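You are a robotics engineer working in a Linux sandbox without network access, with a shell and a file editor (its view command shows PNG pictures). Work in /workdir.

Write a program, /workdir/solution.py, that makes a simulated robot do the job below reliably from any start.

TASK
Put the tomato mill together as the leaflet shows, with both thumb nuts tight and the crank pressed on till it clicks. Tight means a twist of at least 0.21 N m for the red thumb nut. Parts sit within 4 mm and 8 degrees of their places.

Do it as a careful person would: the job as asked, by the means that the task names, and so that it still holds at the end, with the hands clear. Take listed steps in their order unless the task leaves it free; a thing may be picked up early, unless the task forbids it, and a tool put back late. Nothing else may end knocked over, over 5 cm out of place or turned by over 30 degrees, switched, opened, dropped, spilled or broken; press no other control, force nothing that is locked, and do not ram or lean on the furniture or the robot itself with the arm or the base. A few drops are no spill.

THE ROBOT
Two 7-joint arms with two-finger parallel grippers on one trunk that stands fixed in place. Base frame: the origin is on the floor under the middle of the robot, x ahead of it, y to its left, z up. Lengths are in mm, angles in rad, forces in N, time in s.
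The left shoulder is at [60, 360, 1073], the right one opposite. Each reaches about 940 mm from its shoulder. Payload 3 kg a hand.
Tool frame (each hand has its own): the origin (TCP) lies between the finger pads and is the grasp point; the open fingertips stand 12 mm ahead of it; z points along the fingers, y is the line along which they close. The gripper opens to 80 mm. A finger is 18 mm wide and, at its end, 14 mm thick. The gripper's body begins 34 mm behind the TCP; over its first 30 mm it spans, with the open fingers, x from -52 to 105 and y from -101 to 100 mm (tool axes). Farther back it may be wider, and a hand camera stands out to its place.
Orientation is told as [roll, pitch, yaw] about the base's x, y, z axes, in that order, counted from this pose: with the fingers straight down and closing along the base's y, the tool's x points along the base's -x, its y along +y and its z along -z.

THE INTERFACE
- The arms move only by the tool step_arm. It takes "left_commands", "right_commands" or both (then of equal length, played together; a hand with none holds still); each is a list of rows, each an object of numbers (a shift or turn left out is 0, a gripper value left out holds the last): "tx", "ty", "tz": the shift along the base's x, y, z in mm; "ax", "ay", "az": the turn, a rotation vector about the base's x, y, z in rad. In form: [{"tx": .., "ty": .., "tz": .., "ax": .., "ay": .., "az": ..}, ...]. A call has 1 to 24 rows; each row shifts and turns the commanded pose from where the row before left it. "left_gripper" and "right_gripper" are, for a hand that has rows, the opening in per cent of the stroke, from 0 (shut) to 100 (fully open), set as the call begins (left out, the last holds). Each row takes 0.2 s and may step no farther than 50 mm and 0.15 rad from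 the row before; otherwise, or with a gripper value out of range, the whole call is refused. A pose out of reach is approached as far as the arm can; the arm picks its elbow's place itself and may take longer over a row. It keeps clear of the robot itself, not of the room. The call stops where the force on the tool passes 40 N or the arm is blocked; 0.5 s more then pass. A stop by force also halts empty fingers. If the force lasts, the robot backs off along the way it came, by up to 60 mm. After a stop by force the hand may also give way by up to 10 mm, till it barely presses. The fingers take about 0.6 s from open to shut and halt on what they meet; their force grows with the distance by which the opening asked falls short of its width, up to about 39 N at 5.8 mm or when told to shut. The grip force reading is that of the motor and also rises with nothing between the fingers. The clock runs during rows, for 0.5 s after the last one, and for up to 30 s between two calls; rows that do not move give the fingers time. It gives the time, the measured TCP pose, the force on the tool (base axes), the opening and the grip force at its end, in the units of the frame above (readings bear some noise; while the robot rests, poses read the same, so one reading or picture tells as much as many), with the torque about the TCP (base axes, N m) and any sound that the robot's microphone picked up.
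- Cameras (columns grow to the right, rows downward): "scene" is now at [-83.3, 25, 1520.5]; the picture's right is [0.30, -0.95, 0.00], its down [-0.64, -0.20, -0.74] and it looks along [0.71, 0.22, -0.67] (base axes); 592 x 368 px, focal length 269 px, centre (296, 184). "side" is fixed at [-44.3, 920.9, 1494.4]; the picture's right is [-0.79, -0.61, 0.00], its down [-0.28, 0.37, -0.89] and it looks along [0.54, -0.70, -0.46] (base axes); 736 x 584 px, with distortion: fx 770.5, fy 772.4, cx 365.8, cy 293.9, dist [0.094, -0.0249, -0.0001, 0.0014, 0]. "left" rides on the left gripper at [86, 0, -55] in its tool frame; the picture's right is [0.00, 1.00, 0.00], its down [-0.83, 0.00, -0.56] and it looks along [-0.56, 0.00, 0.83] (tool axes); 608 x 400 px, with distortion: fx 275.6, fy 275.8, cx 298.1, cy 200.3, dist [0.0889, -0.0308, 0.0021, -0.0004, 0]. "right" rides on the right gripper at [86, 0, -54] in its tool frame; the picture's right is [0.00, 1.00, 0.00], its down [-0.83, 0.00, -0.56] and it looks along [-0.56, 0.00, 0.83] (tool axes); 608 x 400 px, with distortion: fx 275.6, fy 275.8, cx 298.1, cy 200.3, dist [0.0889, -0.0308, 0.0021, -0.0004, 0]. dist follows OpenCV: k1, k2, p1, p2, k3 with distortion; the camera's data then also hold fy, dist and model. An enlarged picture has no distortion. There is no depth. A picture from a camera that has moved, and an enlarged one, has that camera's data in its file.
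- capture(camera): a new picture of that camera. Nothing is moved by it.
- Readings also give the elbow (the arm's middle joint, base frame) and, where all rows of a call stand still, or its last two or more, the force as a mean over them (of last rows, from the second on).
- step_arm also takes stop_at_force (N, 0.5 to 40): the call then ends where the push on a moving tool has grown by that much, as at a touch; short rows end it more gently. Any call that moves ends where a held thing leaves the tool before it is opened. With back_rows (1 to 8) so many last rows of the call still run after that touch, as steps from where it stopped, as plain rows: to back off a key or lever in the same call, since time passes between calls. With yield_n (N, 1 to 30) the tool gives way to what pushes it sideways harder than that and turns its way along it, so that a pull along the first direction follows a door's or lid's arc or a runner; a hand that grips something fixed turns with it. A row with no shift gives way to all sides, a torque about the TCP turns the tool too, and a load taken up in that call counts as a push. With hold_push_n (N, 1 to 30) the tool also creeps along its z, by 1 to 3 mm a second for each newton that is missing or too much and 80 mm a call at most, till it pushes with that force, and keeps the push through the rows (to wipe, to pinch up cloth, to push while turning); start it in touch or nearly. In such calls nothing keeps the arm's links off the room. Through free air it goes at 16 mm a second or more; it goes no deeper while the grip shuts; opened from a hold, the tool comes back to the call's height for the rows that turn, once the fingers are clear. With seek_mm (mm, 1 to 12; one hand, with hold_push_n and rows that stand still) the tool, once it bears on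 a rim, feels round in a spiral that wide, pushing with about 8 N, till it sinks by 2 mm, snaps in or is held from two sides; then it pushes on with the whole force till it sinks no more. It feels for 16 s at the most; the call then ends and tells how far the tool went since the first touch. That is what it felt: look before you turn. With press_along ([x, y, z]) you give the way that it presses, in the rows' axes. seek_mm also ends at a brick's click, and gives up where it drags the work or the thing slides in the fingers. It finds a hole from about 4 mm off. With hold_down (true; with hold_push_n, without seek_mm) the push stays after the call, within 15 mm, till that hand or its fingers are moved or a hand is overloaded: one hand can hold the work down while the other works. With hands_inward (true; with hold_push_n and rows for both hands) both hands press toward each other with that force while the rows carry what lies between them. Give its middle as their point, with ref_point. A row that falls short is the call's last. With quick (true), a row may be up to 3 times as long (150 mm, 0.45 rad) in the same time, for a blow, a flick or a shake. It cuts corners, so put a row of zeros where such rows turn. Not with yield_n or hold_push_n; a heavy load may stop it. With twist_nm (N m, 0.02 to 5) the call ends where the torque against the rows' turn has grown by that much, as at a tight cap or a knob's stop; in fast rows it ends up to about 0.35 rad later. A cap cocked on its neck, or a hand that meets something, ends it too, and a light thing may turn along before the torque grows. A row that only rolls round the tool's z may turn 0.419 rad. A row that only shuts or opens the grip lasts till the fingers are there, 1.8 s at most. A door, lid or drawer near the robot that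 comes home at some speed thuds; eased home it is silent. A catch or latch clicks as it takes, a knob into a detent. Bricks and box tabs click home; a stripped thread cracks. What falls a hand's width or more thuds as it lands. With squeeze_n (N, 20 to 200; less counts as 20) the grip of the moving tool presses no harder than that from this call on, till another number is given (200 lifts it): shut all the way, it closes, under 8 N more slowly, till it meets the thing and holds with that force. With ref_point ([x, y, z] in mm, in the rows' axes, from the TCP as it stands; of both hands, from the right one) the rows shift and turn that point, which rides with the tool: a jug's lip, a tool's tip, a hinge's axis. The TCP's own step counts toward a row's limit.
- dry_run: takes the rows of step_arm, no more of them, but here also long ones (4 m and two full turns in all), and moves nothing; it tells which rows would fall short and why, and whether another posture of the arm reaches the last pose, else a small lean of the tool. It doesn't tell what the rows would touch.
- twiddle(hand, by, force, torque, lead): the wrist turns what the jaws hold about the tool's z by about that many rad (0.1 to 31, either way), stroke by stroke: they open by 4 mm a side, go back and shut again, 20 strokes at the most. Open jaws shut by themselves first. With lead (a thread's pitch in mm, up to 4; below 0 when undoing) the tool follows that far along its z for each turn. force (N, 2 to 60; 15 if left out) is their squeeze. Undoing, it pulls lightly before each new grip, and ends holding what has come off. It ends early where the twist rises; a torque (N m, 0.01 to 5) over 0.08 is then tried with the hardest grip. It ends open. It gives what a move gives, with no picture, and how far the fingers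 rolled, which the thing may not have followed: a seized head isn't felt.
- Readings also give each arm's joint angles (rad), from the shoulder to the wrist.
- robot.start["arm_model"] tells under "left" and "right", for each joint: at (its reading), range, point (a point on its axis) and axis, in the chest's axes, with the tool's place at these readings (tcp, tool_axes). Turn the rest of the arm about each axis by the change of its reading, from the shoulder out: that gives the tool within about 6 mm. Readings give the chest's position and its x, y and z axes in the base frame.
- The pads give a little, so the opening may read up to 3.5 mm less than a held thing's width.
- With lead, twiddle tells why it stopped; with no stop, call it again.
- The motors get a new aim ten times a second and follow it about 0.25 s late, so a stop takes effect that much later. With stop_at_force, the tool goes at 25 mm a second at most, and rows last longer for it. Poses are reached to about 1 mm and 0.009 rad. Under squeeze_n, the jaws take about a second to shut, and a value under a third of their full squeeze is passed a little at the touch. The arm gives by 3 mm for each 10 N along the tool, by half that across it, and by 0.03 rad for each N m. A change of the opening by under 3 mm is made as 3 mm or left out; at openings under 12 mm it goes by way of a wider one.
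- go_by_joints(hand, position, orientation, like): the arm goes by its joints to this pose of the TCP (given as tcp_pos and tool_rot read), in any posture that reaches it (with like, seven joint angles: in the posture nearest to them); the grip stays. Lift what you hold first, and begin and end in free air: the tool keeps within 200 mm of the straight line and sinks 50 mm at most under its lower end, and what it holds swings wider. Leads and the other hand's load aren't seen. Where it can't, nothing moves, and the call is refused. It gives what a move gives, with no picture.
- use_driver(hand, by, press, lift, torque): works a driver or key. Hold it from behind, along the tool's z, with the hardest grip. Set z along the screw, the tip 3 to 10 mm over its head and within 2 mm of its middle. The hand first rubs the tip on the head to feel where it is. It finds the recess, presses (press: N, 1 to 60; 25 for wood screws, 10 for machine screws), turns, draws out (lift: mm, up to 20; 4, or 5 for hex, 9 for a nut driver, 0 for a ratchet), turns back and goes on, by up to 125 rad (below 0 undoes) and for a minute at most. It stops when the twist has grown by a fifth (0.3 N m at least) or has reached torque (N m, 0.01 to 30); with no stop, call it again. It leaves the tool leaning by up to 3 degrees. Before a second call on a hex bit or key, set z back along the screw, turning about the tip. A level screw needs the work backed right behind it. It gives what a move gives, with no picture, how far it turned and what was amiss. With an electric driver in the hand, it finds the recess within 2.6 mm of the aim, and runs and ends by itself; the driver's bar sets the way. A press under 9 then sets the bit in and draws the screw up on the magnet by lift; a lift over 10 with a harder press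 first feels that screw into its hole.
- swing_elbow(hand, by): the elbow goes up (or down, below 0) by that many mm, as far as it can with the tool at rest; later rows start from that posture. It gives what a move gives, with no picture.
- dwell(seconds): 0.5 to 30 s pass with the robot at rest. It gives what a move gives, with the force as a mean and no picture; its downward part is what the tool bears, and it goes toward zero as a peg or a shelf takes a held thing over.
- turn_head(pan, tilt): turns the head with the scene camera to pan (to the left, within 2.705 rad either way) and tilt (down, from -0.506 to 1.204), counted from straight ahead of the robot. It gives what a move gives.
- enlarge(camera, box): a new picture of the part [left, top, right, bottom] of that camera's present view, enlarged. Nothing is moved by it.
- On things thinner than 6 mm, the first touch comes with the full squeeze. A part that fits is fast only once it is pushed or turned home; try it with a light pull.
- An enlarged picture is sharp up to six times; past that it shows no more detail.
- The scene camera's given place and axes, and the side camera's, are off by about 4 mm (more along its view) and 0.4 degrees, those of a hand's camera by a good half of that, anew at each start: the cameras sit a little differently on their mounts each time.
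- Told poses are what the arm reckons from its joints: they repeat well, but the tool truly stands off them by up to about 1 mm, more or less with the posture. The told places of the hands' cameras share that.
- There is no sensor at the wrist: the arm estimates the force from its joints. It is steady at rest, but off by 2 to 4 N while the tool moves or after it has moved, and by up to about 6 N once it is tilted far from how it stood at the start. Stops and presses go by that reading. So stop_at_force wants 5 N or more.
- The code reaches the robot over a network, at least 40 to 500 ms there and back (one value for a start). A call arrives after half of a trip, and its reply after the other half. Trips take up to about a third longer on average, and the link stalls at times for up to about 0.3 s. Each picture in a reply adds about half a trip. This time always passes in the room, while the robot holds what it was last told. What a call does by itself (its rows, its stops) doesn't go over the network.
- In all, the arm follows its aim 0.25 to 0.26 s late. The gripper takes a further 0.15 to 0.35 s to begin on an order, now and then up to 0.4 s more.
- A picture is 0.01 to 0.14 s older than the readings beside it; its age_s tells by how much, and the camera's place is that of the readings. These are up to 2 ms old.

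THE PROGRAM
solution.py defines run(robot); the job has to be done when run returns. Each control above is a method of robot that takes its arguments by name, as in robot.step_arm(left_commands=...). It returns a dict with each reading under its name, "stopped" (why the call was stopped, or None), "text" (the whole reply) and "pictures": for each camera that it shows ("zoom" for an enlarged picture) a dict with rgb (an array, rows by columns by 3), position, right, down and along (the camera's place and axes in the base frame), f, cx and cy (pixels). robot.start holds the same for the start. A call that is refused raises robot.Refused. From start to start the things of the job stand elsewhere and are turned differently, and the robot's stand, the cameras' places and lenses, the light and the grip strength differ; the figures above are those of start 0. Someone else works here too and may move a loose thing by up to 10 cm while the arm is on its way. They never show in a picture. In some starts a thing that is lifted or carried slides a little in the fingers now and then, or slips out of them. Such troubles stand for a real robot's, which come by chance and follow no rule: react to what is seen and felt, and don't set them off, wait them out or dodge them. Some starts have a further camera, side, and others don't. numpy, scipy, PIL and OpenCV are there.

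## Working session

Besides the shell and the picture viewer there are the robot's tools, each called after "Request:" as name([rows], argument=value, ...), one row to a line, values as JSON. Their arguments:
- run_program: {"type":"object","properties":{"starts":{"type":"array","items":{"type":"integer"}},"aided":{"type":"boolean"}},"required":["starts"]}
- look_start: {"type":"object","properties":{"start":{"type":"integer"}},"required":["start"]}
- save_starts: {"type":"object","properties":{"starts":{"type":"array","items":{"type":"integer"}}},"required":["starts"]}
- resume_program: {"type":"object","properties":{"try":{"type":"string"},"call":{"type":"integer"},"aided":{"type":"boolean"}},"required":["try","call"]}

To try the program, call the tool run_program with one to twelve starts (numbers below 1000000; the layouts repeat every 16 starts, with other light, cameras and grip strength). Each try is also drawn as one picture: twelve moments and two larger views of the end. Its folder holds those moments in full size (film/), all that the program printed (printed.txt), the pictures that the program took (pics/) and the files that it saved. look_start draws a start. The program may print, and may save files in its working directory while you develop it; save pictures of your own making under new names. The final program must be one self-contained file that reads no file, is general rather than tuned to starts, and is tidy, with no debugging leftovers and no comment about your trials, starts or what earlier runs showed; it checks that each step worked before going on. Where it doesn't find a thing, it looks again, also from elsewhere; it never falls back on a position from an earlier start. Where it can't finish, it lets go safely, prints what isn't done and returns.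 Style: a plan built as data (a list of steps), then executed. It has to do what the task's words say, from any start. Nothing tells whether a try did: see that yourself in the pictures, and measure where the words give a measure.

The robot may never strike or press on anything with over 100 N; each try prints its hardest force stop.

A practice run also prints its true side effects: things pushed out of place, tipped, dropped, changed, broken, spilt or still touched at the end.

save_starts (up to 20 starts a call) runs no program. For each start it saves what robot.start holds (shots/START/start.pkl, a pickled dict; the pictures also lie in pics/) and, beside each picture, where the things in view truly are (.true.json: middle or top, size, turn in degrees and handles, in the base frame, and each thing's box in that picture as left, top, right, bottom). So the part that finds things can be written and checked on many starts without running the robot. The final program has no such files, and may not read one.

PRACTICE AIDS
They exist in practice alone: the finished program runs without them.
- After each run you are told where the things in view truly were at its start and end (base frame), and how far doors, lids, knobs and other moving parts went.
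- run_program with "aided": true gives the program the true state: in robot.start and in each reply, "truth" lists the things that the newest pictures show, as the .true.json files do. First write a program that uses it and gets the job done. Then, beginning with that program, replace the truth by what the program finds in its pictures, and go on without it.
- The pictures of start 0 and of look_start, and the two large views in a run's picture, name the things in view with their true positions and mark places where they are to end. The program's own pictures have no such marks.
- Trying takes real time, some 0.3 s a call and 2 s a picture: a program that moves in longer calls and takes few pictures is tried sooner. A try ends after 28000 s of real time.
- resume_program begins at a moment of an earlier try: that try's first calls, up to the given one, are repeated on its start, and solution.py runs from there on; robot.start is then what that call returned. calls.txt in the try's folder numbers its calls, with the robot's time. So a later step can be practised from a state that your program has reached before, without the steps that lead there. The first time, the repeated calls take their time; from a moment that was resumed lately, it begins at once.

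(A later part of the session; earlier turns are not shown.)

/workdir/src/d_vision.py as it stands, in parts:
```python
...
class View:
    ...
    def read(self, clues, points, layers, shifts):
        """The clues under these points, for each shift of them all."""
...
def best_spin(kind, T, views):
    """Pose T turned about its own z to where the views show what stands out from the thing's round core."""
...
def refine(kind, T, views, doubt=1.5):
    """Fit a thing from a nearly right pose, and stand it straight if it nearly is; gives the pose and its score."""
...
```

```bash
cd /workdir && cat build.sh && wc -l src/*.py && grep -n "def identify" -A70 src/d_vision.py
```

```text
#!/bin/bash
# ./build.sh [extra dev file]
cd /workdir; cat src/*.py $1 > solution.py; python3 -m py_compile solution.py; date
   71 src/a_head.py
   89 src/b_mesh.py
  122 src/c_parts.py
  360 src/d_vision.py
  226 src/e_arm.py
  132 src/f_space.py
  217 src/g_bench.py
  221 src/h_grips.py
  376 src/i_job.py
 1814 total
324:def identify(kind, guess, views, trust):
325-    """The pose of a thing that lies anyhow near a guessed pose, from close views, and how sure it is.
326-
327-    Any other pose has to be surer than the guessed one by trust."""
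328-    mesh = MESHES[kind]
329-    core = ROUND_CORES.get(kind, mesh)
330-    under = np.r_[apply(guess, core.middle)[:2], min(guess[2, 3], apply(guess, core.verts)[:, 2].min())]
331-    spots = grid(under, 18, 2.4, np.arange(-18, 19, 3))
332-    hits = distinct(scan(core, WAYS_OF_LYING[kind], spots, views, 1.8), core, 5, 5, 0.25)
333-    if core is mesh:
334-        tries = [refine(kind, T, views) for _, T in hits]
335-    else:
336-        T = max((fit(core, T, views, (1.5,) * 3, (0.06,) * 3) for _, T in hits), key=lambda t: t[1])[0]
337-        tries = [refine(kind, best_spin(kind, T, views), views)]
338-    expected, best = refine(kind, guess, views), max(tries, key=lambda t: t[1])
339-    return best if best[1] > expected[1] + trust * (expected[1] > SURE) else expected
340-
341-
342-def fit_camera(mount, T, views, finger_views):
343-    """Fit the camera's place on the hand together with the bowl's pose, to views of the bowl and of the fingers."""
344-    bowl, fingers = MESHES['bowl'], Mesh(*finger_solids(STROKE))
345-    stiffness = np.diag(np.array([5] * 3 + [0.05] * 3 + [1.5] * 3 + [0.006] * 3, float) ** -2)
346-    for reach in (4.0, 2.5, 1.5, 0.0):
347-        terms, centre = [], apply(T, bowl.middle)
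348-        for view in views + finger_views:
349-            view.camera, on_bowl = view.tool @ mount, view in views
350-            thing = (bowl, T, centre, reach) if on_bowl else (fingers, view.tool, centre, reach / 8)
351-            t = edge_terms(view, *thing, 1200 if on_bowl else 500)
352-            if t:
353-                pull, R = t['jac'][:, :3], view.tool[:3, :3]
354-                moment = t['jac'][:, 3:] + np.cross(centre - view.tool[:3, 3], pull)
355-                terms.append({**t, 'jac': np.c_[t['jac'] * on_bowl, -pull @ R, -moment @ R]})
356-        step = settle(terms, stiffness, np.zeros(12), np.zeros(12), (0.4, 0.3, 0.2, 0.15, 0.1, 0.05, 0.0, 0.0, 0.0))
357-        T, mount = nudged(T, step[:6], centre), nudged(mount, step[6:], np.zeros(3))
358-    return mount, T
359-
360-
```

```bash
cd /workdir && python3 - <<'E'
p='src/d_vision.py'
s=open(p).read()
s=s.replace("""        tries = [refine(kind, best_spin(kind, T, views), views)]
""","""        T = refine(kind, best_spin(kind, T, views), views)[0]
        tries = [refine(kind, T, views)]
""")
open(p,'w').write(s)
E
cat src/a_head.py src/e_arm.py
```

```text
"""Put the tomato mill together.

The parts are found by fitting their shapes to pictures from the hand cameras. PLAN, at the end, lists them in the
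leaflet's order; each is carried to its seat, made fast if it has to be, and looked at again before the next one.
"""
import itertools
import math
from contextlib import suppress
from dataclasses import dataclass, field, replace

import cv2
import numpy as np
from scipy import ndimage
from scipy.linalg import block_diag
from scipy.spatial.distance import cdist
from scipy.spatial.transform import Rotation

X, Y, Z = np.eye(3)


# ---------------------------------------------------------------- poses

def unit(v):
    v = np.asarray(v, float)
    return v / np.maximum(np.linalg.norm(v, axis=-1, keepdims=True), 1e-9)


def turn(rotvec):
    return cv2.Rodrigues(np.asarray(rotvec, float))[0]


def rotvec(R):
    skew = np.array([R[2, 1] - R[1, 2], R[0, 2] - R[2, 0], R[1, 0] - R[0, 1]]) / 2
    sine, cosine = math.sqrt(skew @ skew), (R[0, 0] + R[1, 1] + R[2, 2] - 1) / 2
    if cosine < -0.99:
        return Rotation.from_matrix(R[:3, :3]).as_rotvec()
    return skew * (math.atan2(sine, cosine) / sine if sine > 1e-9 else 1.0)


def pose(p=(0, 0, 0), R=np.eye(3)):
    T = np.eye(4)
    T[:3, :3], T[:3, 3] = R[:3, :3], p
    return T


def inverse(T):
    return pose(-T[:3, :3].T @ T[:3, 3], T[:3, :3].T)


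def apply(T, points):
    return np.asarray(points, float) @ T[:3, :3].T + T[:3, 3]


def shifted(T, by):
    return pose(T[:3, 3] + by, T)


def angle_between(a, b):
    return math.acos(np.clip(unit(a) @ unit(b), -1, 1))


def swing(a, b):
    """The shortest turn that takes direction a to direction b."""
    axis = np.cross(a, b)
    return turn(unit(axis if np.linalg.norm(axis) > 1e-9 else X) * angle_between(a, b))


def flat(v):
    return np.asarray(v, float) * (1, 1, 0)


# ---------------------------------------------------------------- arms

DOWN = np.diag([-1.0, 1.0, -1.0])
PICTURE = np.array([608, 400])
TOUCH = 6.0
ROW_KEYS = ('tx', 'ty', 'tz', 'ax', 'ay', 'az')


class Setback(Exception):
    """Something did not go as meant; the step may be tried again."""


def heading(yaw, pitch=0.0):
    """The tool's axes: fingers down, leaning by pitch about their closing line, turned by yaw."""
    return turn(Z * yaw) @ turn(Y * pitch) @ DOWN


@dataclass
class Load:
    """What a hand holds: its name, its pose in the tool's frame, and the stretch of it between the pads."""
    name: str
    pose: np.ndarray
    hold: 'Hold'
    pick: np.ndarray = None  # the tool's pose where it is taken

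    @property
    def up(self):
        """The direction in the tool's frame that pointed up where the load lay."""
        return self.pick[2, :3]


class Arm:
    """One arm with its gripper and hand camera."""

    def __init__(self, robot, name):
        self.robot, self.name = robot, name
        self.side = 1 if name == 'left' else -1
        self.model = {k: np.array(v, float) for k, v in robot.start['arm_model'][name].items()}
        self.chest = pose(robot.start['chest position'], np.array(robot.start['chest axes'], float).T)
        self.shoulder = apply(self.chest, self.model['point'][0])
        self.rest = pose(self.shoulder + (260, 0, 120), heading(-0.4 * self.side))
        self.note(robot.start)
        self.aim, self.load = self.tool, None
        self.lens = robot.start['pictures'][name]
        self.mount = inverse(self.tool) @ told_camera(self.lens)

    def note(self, reply):
        def get(key):
            return np.array(reply[f'{self.name}_{key}'], float)

        self.tool = pose(get('tcp_pos'), Rotation.from_euler('xyz', get('tool_rot')).as_matrix() @ DOWN)
        self.joints, self.gap = get('joint angles'), float(get('finger_gap'))
        self.reply = reply
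        return reply

    def forward(self, joints):
        """The tool's pose and each joint's point and axis at these angles."""
        R, p, points, axes = self.chest[:3, :3], self.chest[:3, 3], [], []
        for point, axis, by in zip(self.model['point'], self.model['axis'], joints - self.model['at']):
            points.append(R @ point + p)
            axes.append(R @ axis)
            R = R @ turn(axis * by)
            p = points[-1] - R @ point
        return pose(R @ self.model['tcp'] + p, R @ self.model['tool_axes'].T), np.array(points), np.array(axes)

    def posture(self, T):
        """Easy joint angles, elbow up, that put the tool at T, or None."""
        wrist = apply(T, (0, 0, -207))
        if np.linalg.norm(wrist - self.shoulder) > 803:
            return None
        low, high = self.model['range'].T + np.array([[0.1], [-0.1]])
        low[3], high[3] = 0.62, high[3] + 0.07
        middle, free = (low[6] + high[6]) / 2, np.array([1, 1, 0.15, 1, 1, 1, 1.0])
        q, worst = np.array([0, 0.3, 0, 2.0, 0, 0.9, 0]), math.inf
        for count in range(30):
            now, points, axes = self.forward(q)
            miss = np.concatenate([(T[:3, 3] - now[:3, 3]) / 400, rotvec(T[:3, :3] @ now[:3, :3].T)])
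            before, worst = worst, np.abs(miss).max()
            if worst < 0.002:
                return q if low[6] <= q[6] <= high[6] and abs(q[2]) < 0.7 else None
            if count > 8 and worst > 0.97 * before:
                break
            jac = np.vstack([np.cross(axes, now[:3, 3] - points).T / 400, axes.T])
            step = free * (jac.T @ np.linalg.solve(jac * free @ jac.T + 0.002 * np.eye(6), miss))
            q = q + step * min(1.0, 0.6 / np.abs(step).max())
            q[:6] = q[:6].clip(low[:6], high[:6])
            q[6] = (q[6] - middle + math.pi) % (2 * math.pi) + middle - math.pi
        return None

    def strain(self, joints):
        """How near the joints are to their ends, or the arm to its full stretch."""
        low, high = self.model['range'].T
        slack = np.r_[joints - low, high - joints, joints[3] - 0.5]
        return float(np.square((1 - slack / 0.7).clip(0)).sum())

    def azimuth(self, point):
        return math.atan2(point[1] - self.shoulder[1], point[0] - self.shoulder[0])

    def play(self, rows, **options):
        """One step_arm call; gives why it stopped, if it did."""
        reply = self.note(self.robot.step_arm(**{f'{self.name}_commands': rows}, **options))
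        for row in rows:
            step = np.array([row.get(k, 0.0) for k in ROW_KEYS])
            self.aim = nudged(self.aim, step, self.aim[:3, 3])
        if reply['stopped'] or 'hold_push_n' in options or not self.is_at(self.aim, 4.0):
            self.aim = self.tool
        return reply['stopped']

    def is_at(self, T, within):
        off = inverse(self.tool) @ T
        return np.linalg.norm(off[:3, 3]) < within and np.linalg.norm(rotvec(off)) < within / 100

    def follow(self, corners, pace=40.0, **options):
        """Go through these poses in straight lines, at most pace mm a row; gives why it stopped, if it did."""
        steps, at = [], self.aim
        for T in corners:
            step = np.r_[T[:3, 3] - at[:3, 3], rotvec(T[:3, :3] @ at[:3, :3].T)]
            count = math.ceil(max(np.linalg.norm(step[:3]) / pace, np.linalg.norm(step[3:]) / 0.14))
            if np.abs(step).max() > 1e-6:
                steps, at = steps + [step / count] * count, T
        rows = [dict(zip(ROW_KEYS, map(float, step))) for step in steps]
        for k in range(0, len(rows), 24):
            stopped = self.play(rows[k:k + 24], **options)
            if stopped:
                return stopped
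        return None

    def swing_to(self, T, joints):
        """Go to pose T by the joints, into that posture; gives why it stopped, if it did."""
        angles = Rotation.from_matrix(T[:3, :3] @ DOWN).as_euler('xyz')
        reply = self.note(self.robot.go_by_joints(hand=self.name, position=T[:3, 3].tolist(),
                                                  orientation=angles.tolist(), like=joints.tolist()))
        self.aim = T if self.is_at(T, 4.0) else self.tool
        return reply['stopped']

    def advance(self, shift, pace):
        """Shift the tool gently, and stop at a touch; gives why it stopped, if it did."""
        return self.follow([shifted(self.aim, shift)], pace, stop_at_force=TOUCH)

    def home_in(self, T, point=(0, 0, 0)):
        """Take out the arm's small errors, so that this point of the tool comes to where T puts it."""
        for _ in range(4):
            miss = np.r_[apply(T, point) - apply(self.tool, point), rotvec(T[:3, :3] @ self.tool[:3, :3].T)]
            if np.linalg.norm(miss[:3]) < 0.35 and np.linalg.norm(miss[3:]) < 0.004:
                return
            self.follow([nudged(self.aim, 0.8 * miss, apply(self.aim, point))])

    def jaws(self, gap, **options):
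        share = float(np.clip(100 * gap / STROKE, 0, 100))
        self.play([{}] * 5, **{f'{self.name}_gripper': share}, **options)

    def twiddle(self, **options):
        """Turn what lies between the jaws, then roll the open hand till its wrist is well inside its range."""
        reply = self.note(self.robot.twiddle(hand=self.name, **options))
        self.aim, (low, high) = self.tool, self.model['range'][6]
        back = np.clip(self.joints[6], low + 1.2, high - 1.2) - self.joints[6]
        self.follow([self.aim @ pose(R=turn(Z * back))])
        return reply

    def roll(self, by):
        """Roll about the tool's z and rest; gives the twist against a clockwise roll."""
        self.play([dict(zip(ROW_KEYS[3:], (by * self.tool[:3, 2]).tolist())), {}, {}, {}])
        return -self.tool[:3, 2] @ self.reply[f'{self.name}_wrist_torque']

    def proof_twist(self, twist):
        """Grip what lies between the open jaws and turn it by small steps, up to that twist; gives the twist felt."""
        gap, felt = self.gap, []
        self.roll(-0.4)
        idle = np.mean([self.roll(0.035) for _ in range(6)])
        self.jaws(0)
        while len(felt) < 4 or len(felt) < 16 and np.mean(felt[-4:]) < twist:
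            felt.append(self.roll(0.035) - idle)
        self.jaws(gap)
        return np.mean(felt[-4:])

    def holds(self):
        return self.load is not None and -4.5 < self.gap - self.load.hold.width < 3.0

    def check_load(self):
        if self.load and not self.holds():
            name, self.load = self.load.name, None
            raise Setback(f'the {name} has slipped out')

    def viewpoint(self, point, azimuth, slant, distance):
        """The tool's pose from which the camera sees a point along that azimuth, slant rad off the plumb line."""
        R = heading(azimuth, float(np.clip(0.5 - slant, 0, 0.3)))
        sight = turn(Z * azimuth) @ (math.sin(slant), 0, -math.cos(slant))
        return pose(point - distance * sight - R @ self.mount[:3, 3], R)

    def pixel(self, point):
        """Where a point lies in the camera's whole picture, and how deep."""
        local = apply(inverse(self.tool @ self.mount), point)
        depth = max(local[2], 30.0)
        return local[:2] / depth * self.lens['f'] + (self.lens['cx'], self.lens['cy']), depth

    def sees(self, point):
        return np.all(np.abs(self.pixel(point)[0] - PICTURE / 2) < PICTURE / 2 - 10)

    def zoom(self, point, radius):
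        """An enlarged view of the ball of that radius round a point, once the arm has settled."""
        self.note(self.robot.dwell(seconds=0.5))
        middle, depth = self.pixel(point)
        height = np.clip(2 * radius * self.lens['f'] / depth, PICTURE[1] / 6, PICTURE[1])
        size = np.floor(PICTURE * height / PICTURE[1])
        corner = np.rint(np.clip(middle - size / 2, 0, PICTURE - size))
        box = [int(b) for b in (*corner, *(corner + size))]
        picture = self.robot.enlarge(camera=self.name, box=box)['pictures']['zoom']
        hand = [(Mesh(*finger_solids(self.gap)), self.tool)]
        if self.load:
            hand.append((MESHES[kind_of(self.load.name)], self.tool @ self.load.pose))
        return View(picture, self.tool, self.mount, hand)

    def sight_fingers(self):
        """Find how the camera sits on the hand from views of the open fingers; gives those views."""
        views = [self.zoom(apply(self.tool, (2, side * 50, -3)), 21) for side in (-1, 1)]
        for view in views:
            view.hidden_by = []
        fingers, tool = Mesh(*finger_solids(STROKE)), views[0].tool
        T = tool
        for doubt in (3.0, 0.7):
            T, sure = fit(fingers, T, views, [doubt] * 3, (0.003, 0.001, 0.003), tool, (0, 0, 0), 800)
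        if sure > 0.4:
            self.mount = inverse(T) @ tool @ self.mount
        return views if sure > 0.4 else []
```

```bash
cd /workdir && cat src/i_job.py
```

```text
# ---------------------------------------------------------------- fastening

THREAD, PITCH, TIGHT = 6.0, 1.0, 0.3  # how far a nut runs down its stud, how far a turn, and the twist to aim at
CATCH = 1.5  # how far the crank sinks as it clicks


def screw_down(arm):
    """Run the nut between the jaws down its stud; tells whether it has proved tight.

    The twist reads roughly and a proof can drag the mill round, so a second stop at that twist is proof enough."""
    to_go, stops = (THREAD / PITCH + 0.4) * 2 * math.pi, 0
    for _ in range(8):
        reply = arm.twiddle(by=float(np.clip(to_go, 3.0, 20.0)), lead=PITCH, torque=TIGHT)
        to_go -= reply['fingers rolled']
        if reply['stopped']:
            if 'twist' not in reply['stopped']:
                break
            stops += 1
            if arm.proof_twist(TIGHT) > TIGHT - 0.05 or stops > 1:
                return True
    return False


def press_on(arm):
    """Press the crank between the jaws down its shaft; tells whether it was heard to click."""
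    for push in (26.0, 30.0, 30.0):
        arm.play([{}] * 10, hold_push_n=push)
        if arm.reply.get('heard') in ('snap', 'click'):
            return True
    return False


# ---------------------------------------------------------------- handling

ATTEMPTS = 20
HOPS = [radius * R @ X for radius, count in ((0.0, 1), (1.2, 5), (2.3, 8)) for R in spins(np.eye(3), count)]


@dataclass
class Mark:
    """A feature of the mill that a part goes onto: whose it is, its shape, and its top in that thing's frame."""
    owner: str
    mesh: Mesh
    top: tuple


def sighted_top(mark, T, views):
    """Where the lines of sight to a mark meet, with its owner near pose T; the last view counts most."""
    top, weights, pull, count = apply(T, mark.top), 0.05 * np.eye(3), np.zeros(3), 0
    for view in views:
        seen, sure = fit(mark.mesh, T, [view], (1.5,) * 3, (0.003,) * 3, about=mark.top)
        if sure > SURE:
            ray = unit(top - view.eye)
            weight = (np.eye(3) - np.outer(ray, ray)) * (2 if view is views[-1] else 1)
            weights, pull, count = weights + weight, pull + weight @ (apply(seen, mark.top) - top), count + 1
    if 2 * count < max(len(views), 1):
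        raise Setback(f'the {mark.owner} is not where it was')
    return top + np.linalg.solve(weights, pull)


def clamped(load):
    """The load as flat pads leave it: in the middle between them, and square to them."""
    T, hold = load.pose @ load.hold.frame, load.hold
    side = unit(Y - T[:3, 2] * T[1, 2]) if hold.round else T[:3, 1] * np.sign(T[1, 1])
    middle = apply(T, Z * np.clip(inverse(T)[2, 3], *hold.span))
    return replace(load, pose=nudged(load.pose, np.r_[-middle[1] * Y, rotvec(swing(side, Y))], middle))


class Job(Bench):
    """The handling of the parts."""

    def __init__(self, robot):
        super().__init__(robot)
        self.fast, self.failed = set(), []

    def sight_marks(self, arm, marks, facing):
        """The tops of the marks for this arm, seen from just above the first with the hand facing three ways."""
        space, boxes, views = self.space(), hand_boxes(STROKE), [[] for _ in marks]
        tops = [apply(self.poses[mark.owner], mark.top) for mark in marks]
        yaw = math.atan2(-facing[1, 0], -facing[0, 0])
        for sides in ((1.5, 0.8, 2.3), (-1.5, -0.8, -2.3), (0.0, 0.4, -0.4)):
            poses = (pose(tops[0] + rise * Z, heading(yaw + side)) for rise in (32, 55, 80) for side in sides)
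            over = next((T for T in poses if space.effort(arm, [T], boxes, 14.0) is not None), None)
            if over is None:
                continue
            self.travel(arm, over)
            for mark, top, seen in zip(marks, tops, views):
                if arm.sees(top):
                    view = arm.zoom(top - 8 * Z, 20)
                    view.hidden_by = view.hand + self.solids(mark.owner)
                    seen += [view] * (len(view.outline(mark.mesh, self.poses[mark.owner], 100)[0]) > 25)
        return [sighted_top(mark, self.poses[mark.owner], seen) for mark, seen in zip(marks, views)]

    def confirm(self, arm, name, within):
        """Check with one view that a thing has stayed where it was; gives the shift that the view suggests."""
        mesh, T = MESHES[kind_of(name)], self.poses[name]
        view = arm.zoom(apply(T, mesh.middle), mesh.radius + 10)
        view.hidden_by = view.hand + self.solids(name)
        seen, sure = fit(mesh, T, [view], (1.5, 1.5, 0.3), (0.3 / mesh.radius,) * 3)
        shift = apply(seen, mesh.middle) - apply(T, mesh.middle)
        if sure < SURE or np.linalg.norm(shift) > within:
            raise Setback(f'the {name} is not where it was')
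        return shift

    def grip(self, move):
        """Close the pads on a part where it lies."""
        arm, name = move.arm, move.load.name
        arm.jaws(move.opening)
        self.travel(arm, move.load.pick @ pose(-STANDOFF * Z))
        shift = self.confirm(arm, name, 4.0)
        goal, T = shifted(move.load.pick, shift), shifted(self.poses[name], shift)
        if not arm.follow([goal @ pose(-22 * Z)], 5.0, stop_at_force=TOUCH):
            arm.home_in(goal @ pose(-22 * Z))
            arm.advance(22 * goal[:3, 2], 3.0)
        if arm.is_at(goal, 4.0):
            arm.jaws(0)
            arm.load = clamped(replace(move.load, pose=inverse(arm.tool) @ T))
        if not arm.holds():
            arm.load = None
            arm.jaws(move.opening)
            arm.follow([goal @ pose(-STANDOFF * Z)], 12.0)
            raise Setback(f'the fingers did not get the {name}')
        del self.poses[name]
        self.overview = None

    def take(self, move):
        """Grip a part and lift it: straight up, or the way the hand came if there is no room above."""
        self.grip(move)
        arm = move.arm
        free = self.space().line_is_free(arm.aim, 30 * Z, hand_boxes(arm.gap), SNUG / 2)
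        arm.follow([shifted(arm.aim, 30 * (Z if free else -arm.aim[:3, 2]))], 8.0)
        arm.check_load()

    def sight_load(self, arm):
        """Find how the load sits between the pads."""
        load = arm.load
        mesh, pinch = MESHES[kind_of(load.name)], inverse(load.pose)[:3, 3]
        view = arm.zoom(apply(arm.tool @ load.pose, mesh.middle), min(mesh.radius, 70) + 8)
        view.hidden_by = view.hand[:1]
        (T, sure), (slid, surer) = (fit(mesh, view.tool @ load.pose, [view], (slip, 0.3, slip),
                                        (0.01, swivel, 0.01), view.tool, pinch)
                                    for slip, swivel in ((0.8, 0.015), (5.0, 0.125)))
        if max(sure, surer) < SURE:
            raise Setback(f'the {load.name} does not sit well in the hand')
        load.pose = inverse(view.tool) @ (slid if surer > sure + 0.05 else T)

    def release(self, arm):
        """Count the load among the things that lie still."""
        if arm.load:
            self.poses[arm.load.name], arm.load = arm.tool @ arm.load.pose, None

    def let_go(self, arm):
        """Open the jaws and draw the hand back."""
        self.release(arm)
        arm.jaws(arm.gap + 11)
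        arm.follow([arm.aim @ pose(-STANDOFF * Z)], 12.0)

    def set_down(self, arm, leave):
        self.travel(arm, shifted(leave, 30 * Z))
        arm.advance(leave[:3, 3] - arm.tool[:3, 3], 2.5)
        arm.check_load()
        self.let_go(arm)

    def mount(self, step, move):
        """Take a part, bring it over its place and lower it on."""
        arm, planned = move.arm, inverse(self.poses['bowl']) @ move.leave
        self.locate('bowl', arm)
        bowl, height = self.poses['bowl'], (planned @ move.load.pose)[2, 3]
        tops = self.sight_marks(arm, step.marks, bowl @ planned) if step.marks else [apply(bowl, STUD_TOP * Z)]
        up, along = bowl[:3, 2], None
        if len(tops) == 3:
            tops, along = [tops[0], (tops[1] + tops[2]) / 2], unit(tops[2] - tops[1])
        seat = tops[-1] + up * (height + step.sink - apply(inverse(bowl), tops[-1])[2])
        self.take(move)
        self.travel(arm, bowl @ shifted(planned, (CLEAR - height) * Z))
        self.sight_load(arm)
        if askew(arm.load) > step.askew + 0.08:
            raise Setback(f'the {step.name} has turned in the hand')
        self.confirm(arm, 'bowl', 4.0)
        held = arm.tool @ arm.load.pose
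        R = swing(held[:3, 2], up) @ held[:3, :3]
        if along is not None:
            along = along - up * (along @ up)
            R = swing(R[:, 0], along * np.sign(R[:, 0] @ along)) @ R
        for top in tops:
            self.enter(arm, pose(top, R), top is not tops[0])
        self.lower(arm, pose(seat, R))

    def enter(self, arm, T, threaded):
        """Bring the load to just above pose T: across and then down, or, if it is lined up on the shaft, down first."""
        tool, up = T @ pose(2.5 * Z) @ inverse(arm.load.pose), T[:3, 2]
        if threaded:
            self.lower(arm, arm.tool @ arm.load.pose @ pose(Z * (up @ (tool - arm.tool)[:3, 3])))
        stopped = arm.follow([shifted(tool, up * (up @ (arm.aim - tool)[:3, 3])), tool], 4.0, stop_at_force=TOUCH)
        arm.check_load()
        if stopped:
            raise Setback(f'the {arm.load.name} caught on its way down')
        arm.home_in(tool, arm.load.pose[:3, 3])

    def lower(self, arm, T):
        """Lower the load to pose T; while it bears on a rim, lift it and try again a little to one side."""
        def short():
            return up @ (arm.tool @ arm.load.pose - T)[:3, 3]

        up, start = T[:3, 2], arm.aim
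        for hop in HOPS:
            if hop.any():
                lifted = shifted(arm.aim, 2.5 * up)
                arm.follow([lifted, shifted(start, hop + up * (up @ (lifted - start)[:3, 3]))], 2.5)
            arm.advance(-max(short(), 0.0) * up, 2.0)
            arm.check_load()
            if short() < 2.5:
                return
        raise Setback(f'the {arm.load.name} does not go down')

    def finish(self, step, arm):
        """Fasten the load, if the step asks for that, and leave it."""
        self.release(arm)
        if step.fasten and step.fasten(arm):
            self.fast.add(step.name)
        self.let_go(arm)
        if step.fasten:
            self.locate('bowl', arm)

    def offset(self, step):
        """A part's pose as seen from its seat."""
        return inverse(self.poses['bowl'] @ pose(step.seat)) @ self.poses[step.name]

    def seated(self, step, above=0.0):
        """Whether a part is on its seat, or straight over it by no more than above."""
        off = self.offset(step)
        across = abs(off[1, 0]) if step.name == 'bar' else 0.0
        return (np.linalg.norm(off[:2, 3]) < 7.0 and -3.0 < off[2, 3] < 3.0 + above
                and angle_between(off[:3, 2], Z) < 0.11 and across < 0.03)

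    def take_hold(self, name, askew_by):
        """Grip a thing that is not to be lifted, with the fingers no more than that far askew; gives the arm."""
        move = best_move(self.space(name), self.arms, name, self.poses[name],
                         lambda load: askew(load) < askew_by and load.hold is HOLDS[kind_of(name)][0],
                         lambda arm, load: (0.0, None), [])
        if move is None:
            raise Setback(f'no hand can get at the {name}')
        self.grip(move)
        return move.arm

    def make_room(self, name):
        """Slide the mill by its handle, away from a part that lies too near it to be taken."""
        bowl, shift = self.poses['bowl'], None
        loose = {part: apply(T, MESHES[kind_of(part)].middle) for part, T in self.poses.items()
                 if part in PARTS and not self.on_mill(part)}
        if name in loose and np.linalg.norm(flat(loose[name] - bowl[:3, 3])) < 230:
            shift = way_to_slide(self.space('bowl', *self.fitted), bowl, list(loose.values()))
        if shift is None:
            raise Setback(f'no hand can get at the {name}')
        arm = self.take_hold('bowl', 0.5)
        self.poses['bowl'], arm.load, start = bowl, None, arm.tool
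        arm.follow([shifted(arm.aim, shift)], 2.0)
        self.place('bowl', shifted(bowl, (arm.tool - start)[:3, 3]))
        self.let_go(arm)
        self.locate('bowl', arm)

    def find_part(self, step):
        """Locate a step's part; one that is nowhere on the work top may have fallen onto its seat."""
        try:
            self.locate(step.name)
        except Setback:
            self.place(step.name, self.poses['bowl'] @ pose(step.seat))
            if not (self.inspect(step.name, least=CERTAIN) and self.seated(step, step.sink)):
                del self.poses[step.name]
                raise

    def attempt(self, step):
        """Look at a part, and tick it off if it is home; else make the next move with it."""
        self.find_part(step)
        if not self.on_mill(step.name):
            self.fast.discard(step.name)
        if step.name in self.fast and not self.seated(step):
            self.locate('bowl', self.other(self.witness))
            raise Setback(f'the {step.name} is fast but does not look seated')
        if self.seated(step) and (step.name in self.fast or not step.fasten):
            self.fitted.append(step.name)
        elif step.fasten and self.seated(step, step.sink):
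            self.finish(step, self.take_hold(step.name, 0.01))
        elif move := choose_move(self, step, self.failed):
            self.failed.append(move)
            if move.fits:
                self.mount(step, move)
                self.finish(step, move.arm)
            else:
                self.take(move)
                self.set_down(move.arm, move.leave)
        else:
            self.make_room(step.name)

    def put_aside(self, arm):
        """Set a hand's load down on a clear spot, or else back where it lay."""
        space, load = self.space(), arm.load
        spots = free_spots(space, self.poses['board'], MESHES[kind_of(load.name)].radius, arm, arm)
        found = setting_down(space, arm, load, [load.pose[:3, 2], load.up], spots)
        self.set_down(arm, found[1] if found else load.pick)

    def free_hands(self):
        """Put aside what is still held, or failing that put it down on whatever is under it."""
        for arm in self.arms:
            for _ in range(3):
                with suppress(Setback):
                    if arm.load:
                        self.put_aside(arm)
            if arm.load:
                arm.advance(Z * (BOARD_TOP - BOARD_THICKNESS - arm.tool[2, 3]), 4.0)
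                self.let_go(arm)

    def carry_out(self, plan):
        """Work through the plan; gives the steps that are left undone."""
        for step in plan:
            self.failed = []
            for _ in range(ATTEMPTS):
                try:
                    self.attempt(step)
                except (Setback, self.robot.Refused) as setback:
                    print(f'{step.name}: {setback}')
                    self.free_hands()
                    with suppress(Setback):
                        self.locate('bowl')
                if step.name in self.fitted:
                    break
            else:
                break
        return [step for step in plan if step.name not in self.fitted]


# ---------------------------------------------------------------- the plan

@dataclass
class Step:
    """One part to fit: its seat in the bowl's frame, and the marks that it goes over in turn."""
    name: str
    seat: tuple
    marks: list
    fasten: object = None  # what makes it fast
    sink: float = 0.0  # how far it goes down as it is made fast
    askew: float = 0.0  # how far the fingers may lean from the part's upright
    fall: float = 0.0  # how far above its seat it may be let go, where the hand has no room lower down
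    facing: float = 0.0  # what it is worth to have it point the way the leaflet draws it


HUB = Mark('disc', Mesh(lathe([(11, 3.2), (11, 17.1), (10.1, 18), (5.5, 18), (4.6, 17.1), (4.6, 0)], hollow=True)),
           (0, 0, 18))
SHAFT = Mark('rotor', Mesh(rotor_core()[2]), (0, 0, ROTOR_LENGTH))
BAR_HOLE = Mark('bar', Mesh(bar_solids()[2]), (0, 0, 5))
STUDS = [Mark('bowl', Mesh(stud(side)), (side * STUD_X, 0, STUD_TOP)) for side in (-1, 1)]

PLAN = [
    Step('disc', (0, 0, SEAT), [], fall=26),
    Step('rotor', (0, 0, ROTOR_FOOT), [HUB], askew=0.96, facing=1.0),
    Step('spring', (0, 0, ROTOR_FOOT + 33), [SHAFT], askew=0.52, fall=8),
    Step('bar', (0, 0, EAR), [SHAFT, *STUDS]),
    Step('bush', (0, 0, EAR), [SHAFT, BAR_HOLE], askew=0.35),
    Step('first nut', (-STUD_X, 0, BAR_TOP), STUDS[:1], screw_down, THREAD),
    Step('second nut', (STUD_X, 0, BAR_TOP), STUDS[1:], screw_down, THREAD),
    Step('crank', (0, 0, ROTOR_FOOT + ROTOR_LENGTH - 15), [SHAFT], press_on, CATCH, facing=2.0),
]


def run(robot):
    job, undone = Job(robot), PLAN
    try:
        job.survey()
        undone = job.carry_out(PLAN)
    except (Setback, robot.Refused) as setback:
        print(setback)
    if 'board' in job.poses:
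        for arm in job.arms:
            with suppress(Setback, robot.Refused):
                job.park(arm)
    print('Not fitted: ' + ', '.join(step.name for step in undone) if undone else 'The mill is put together.')
```

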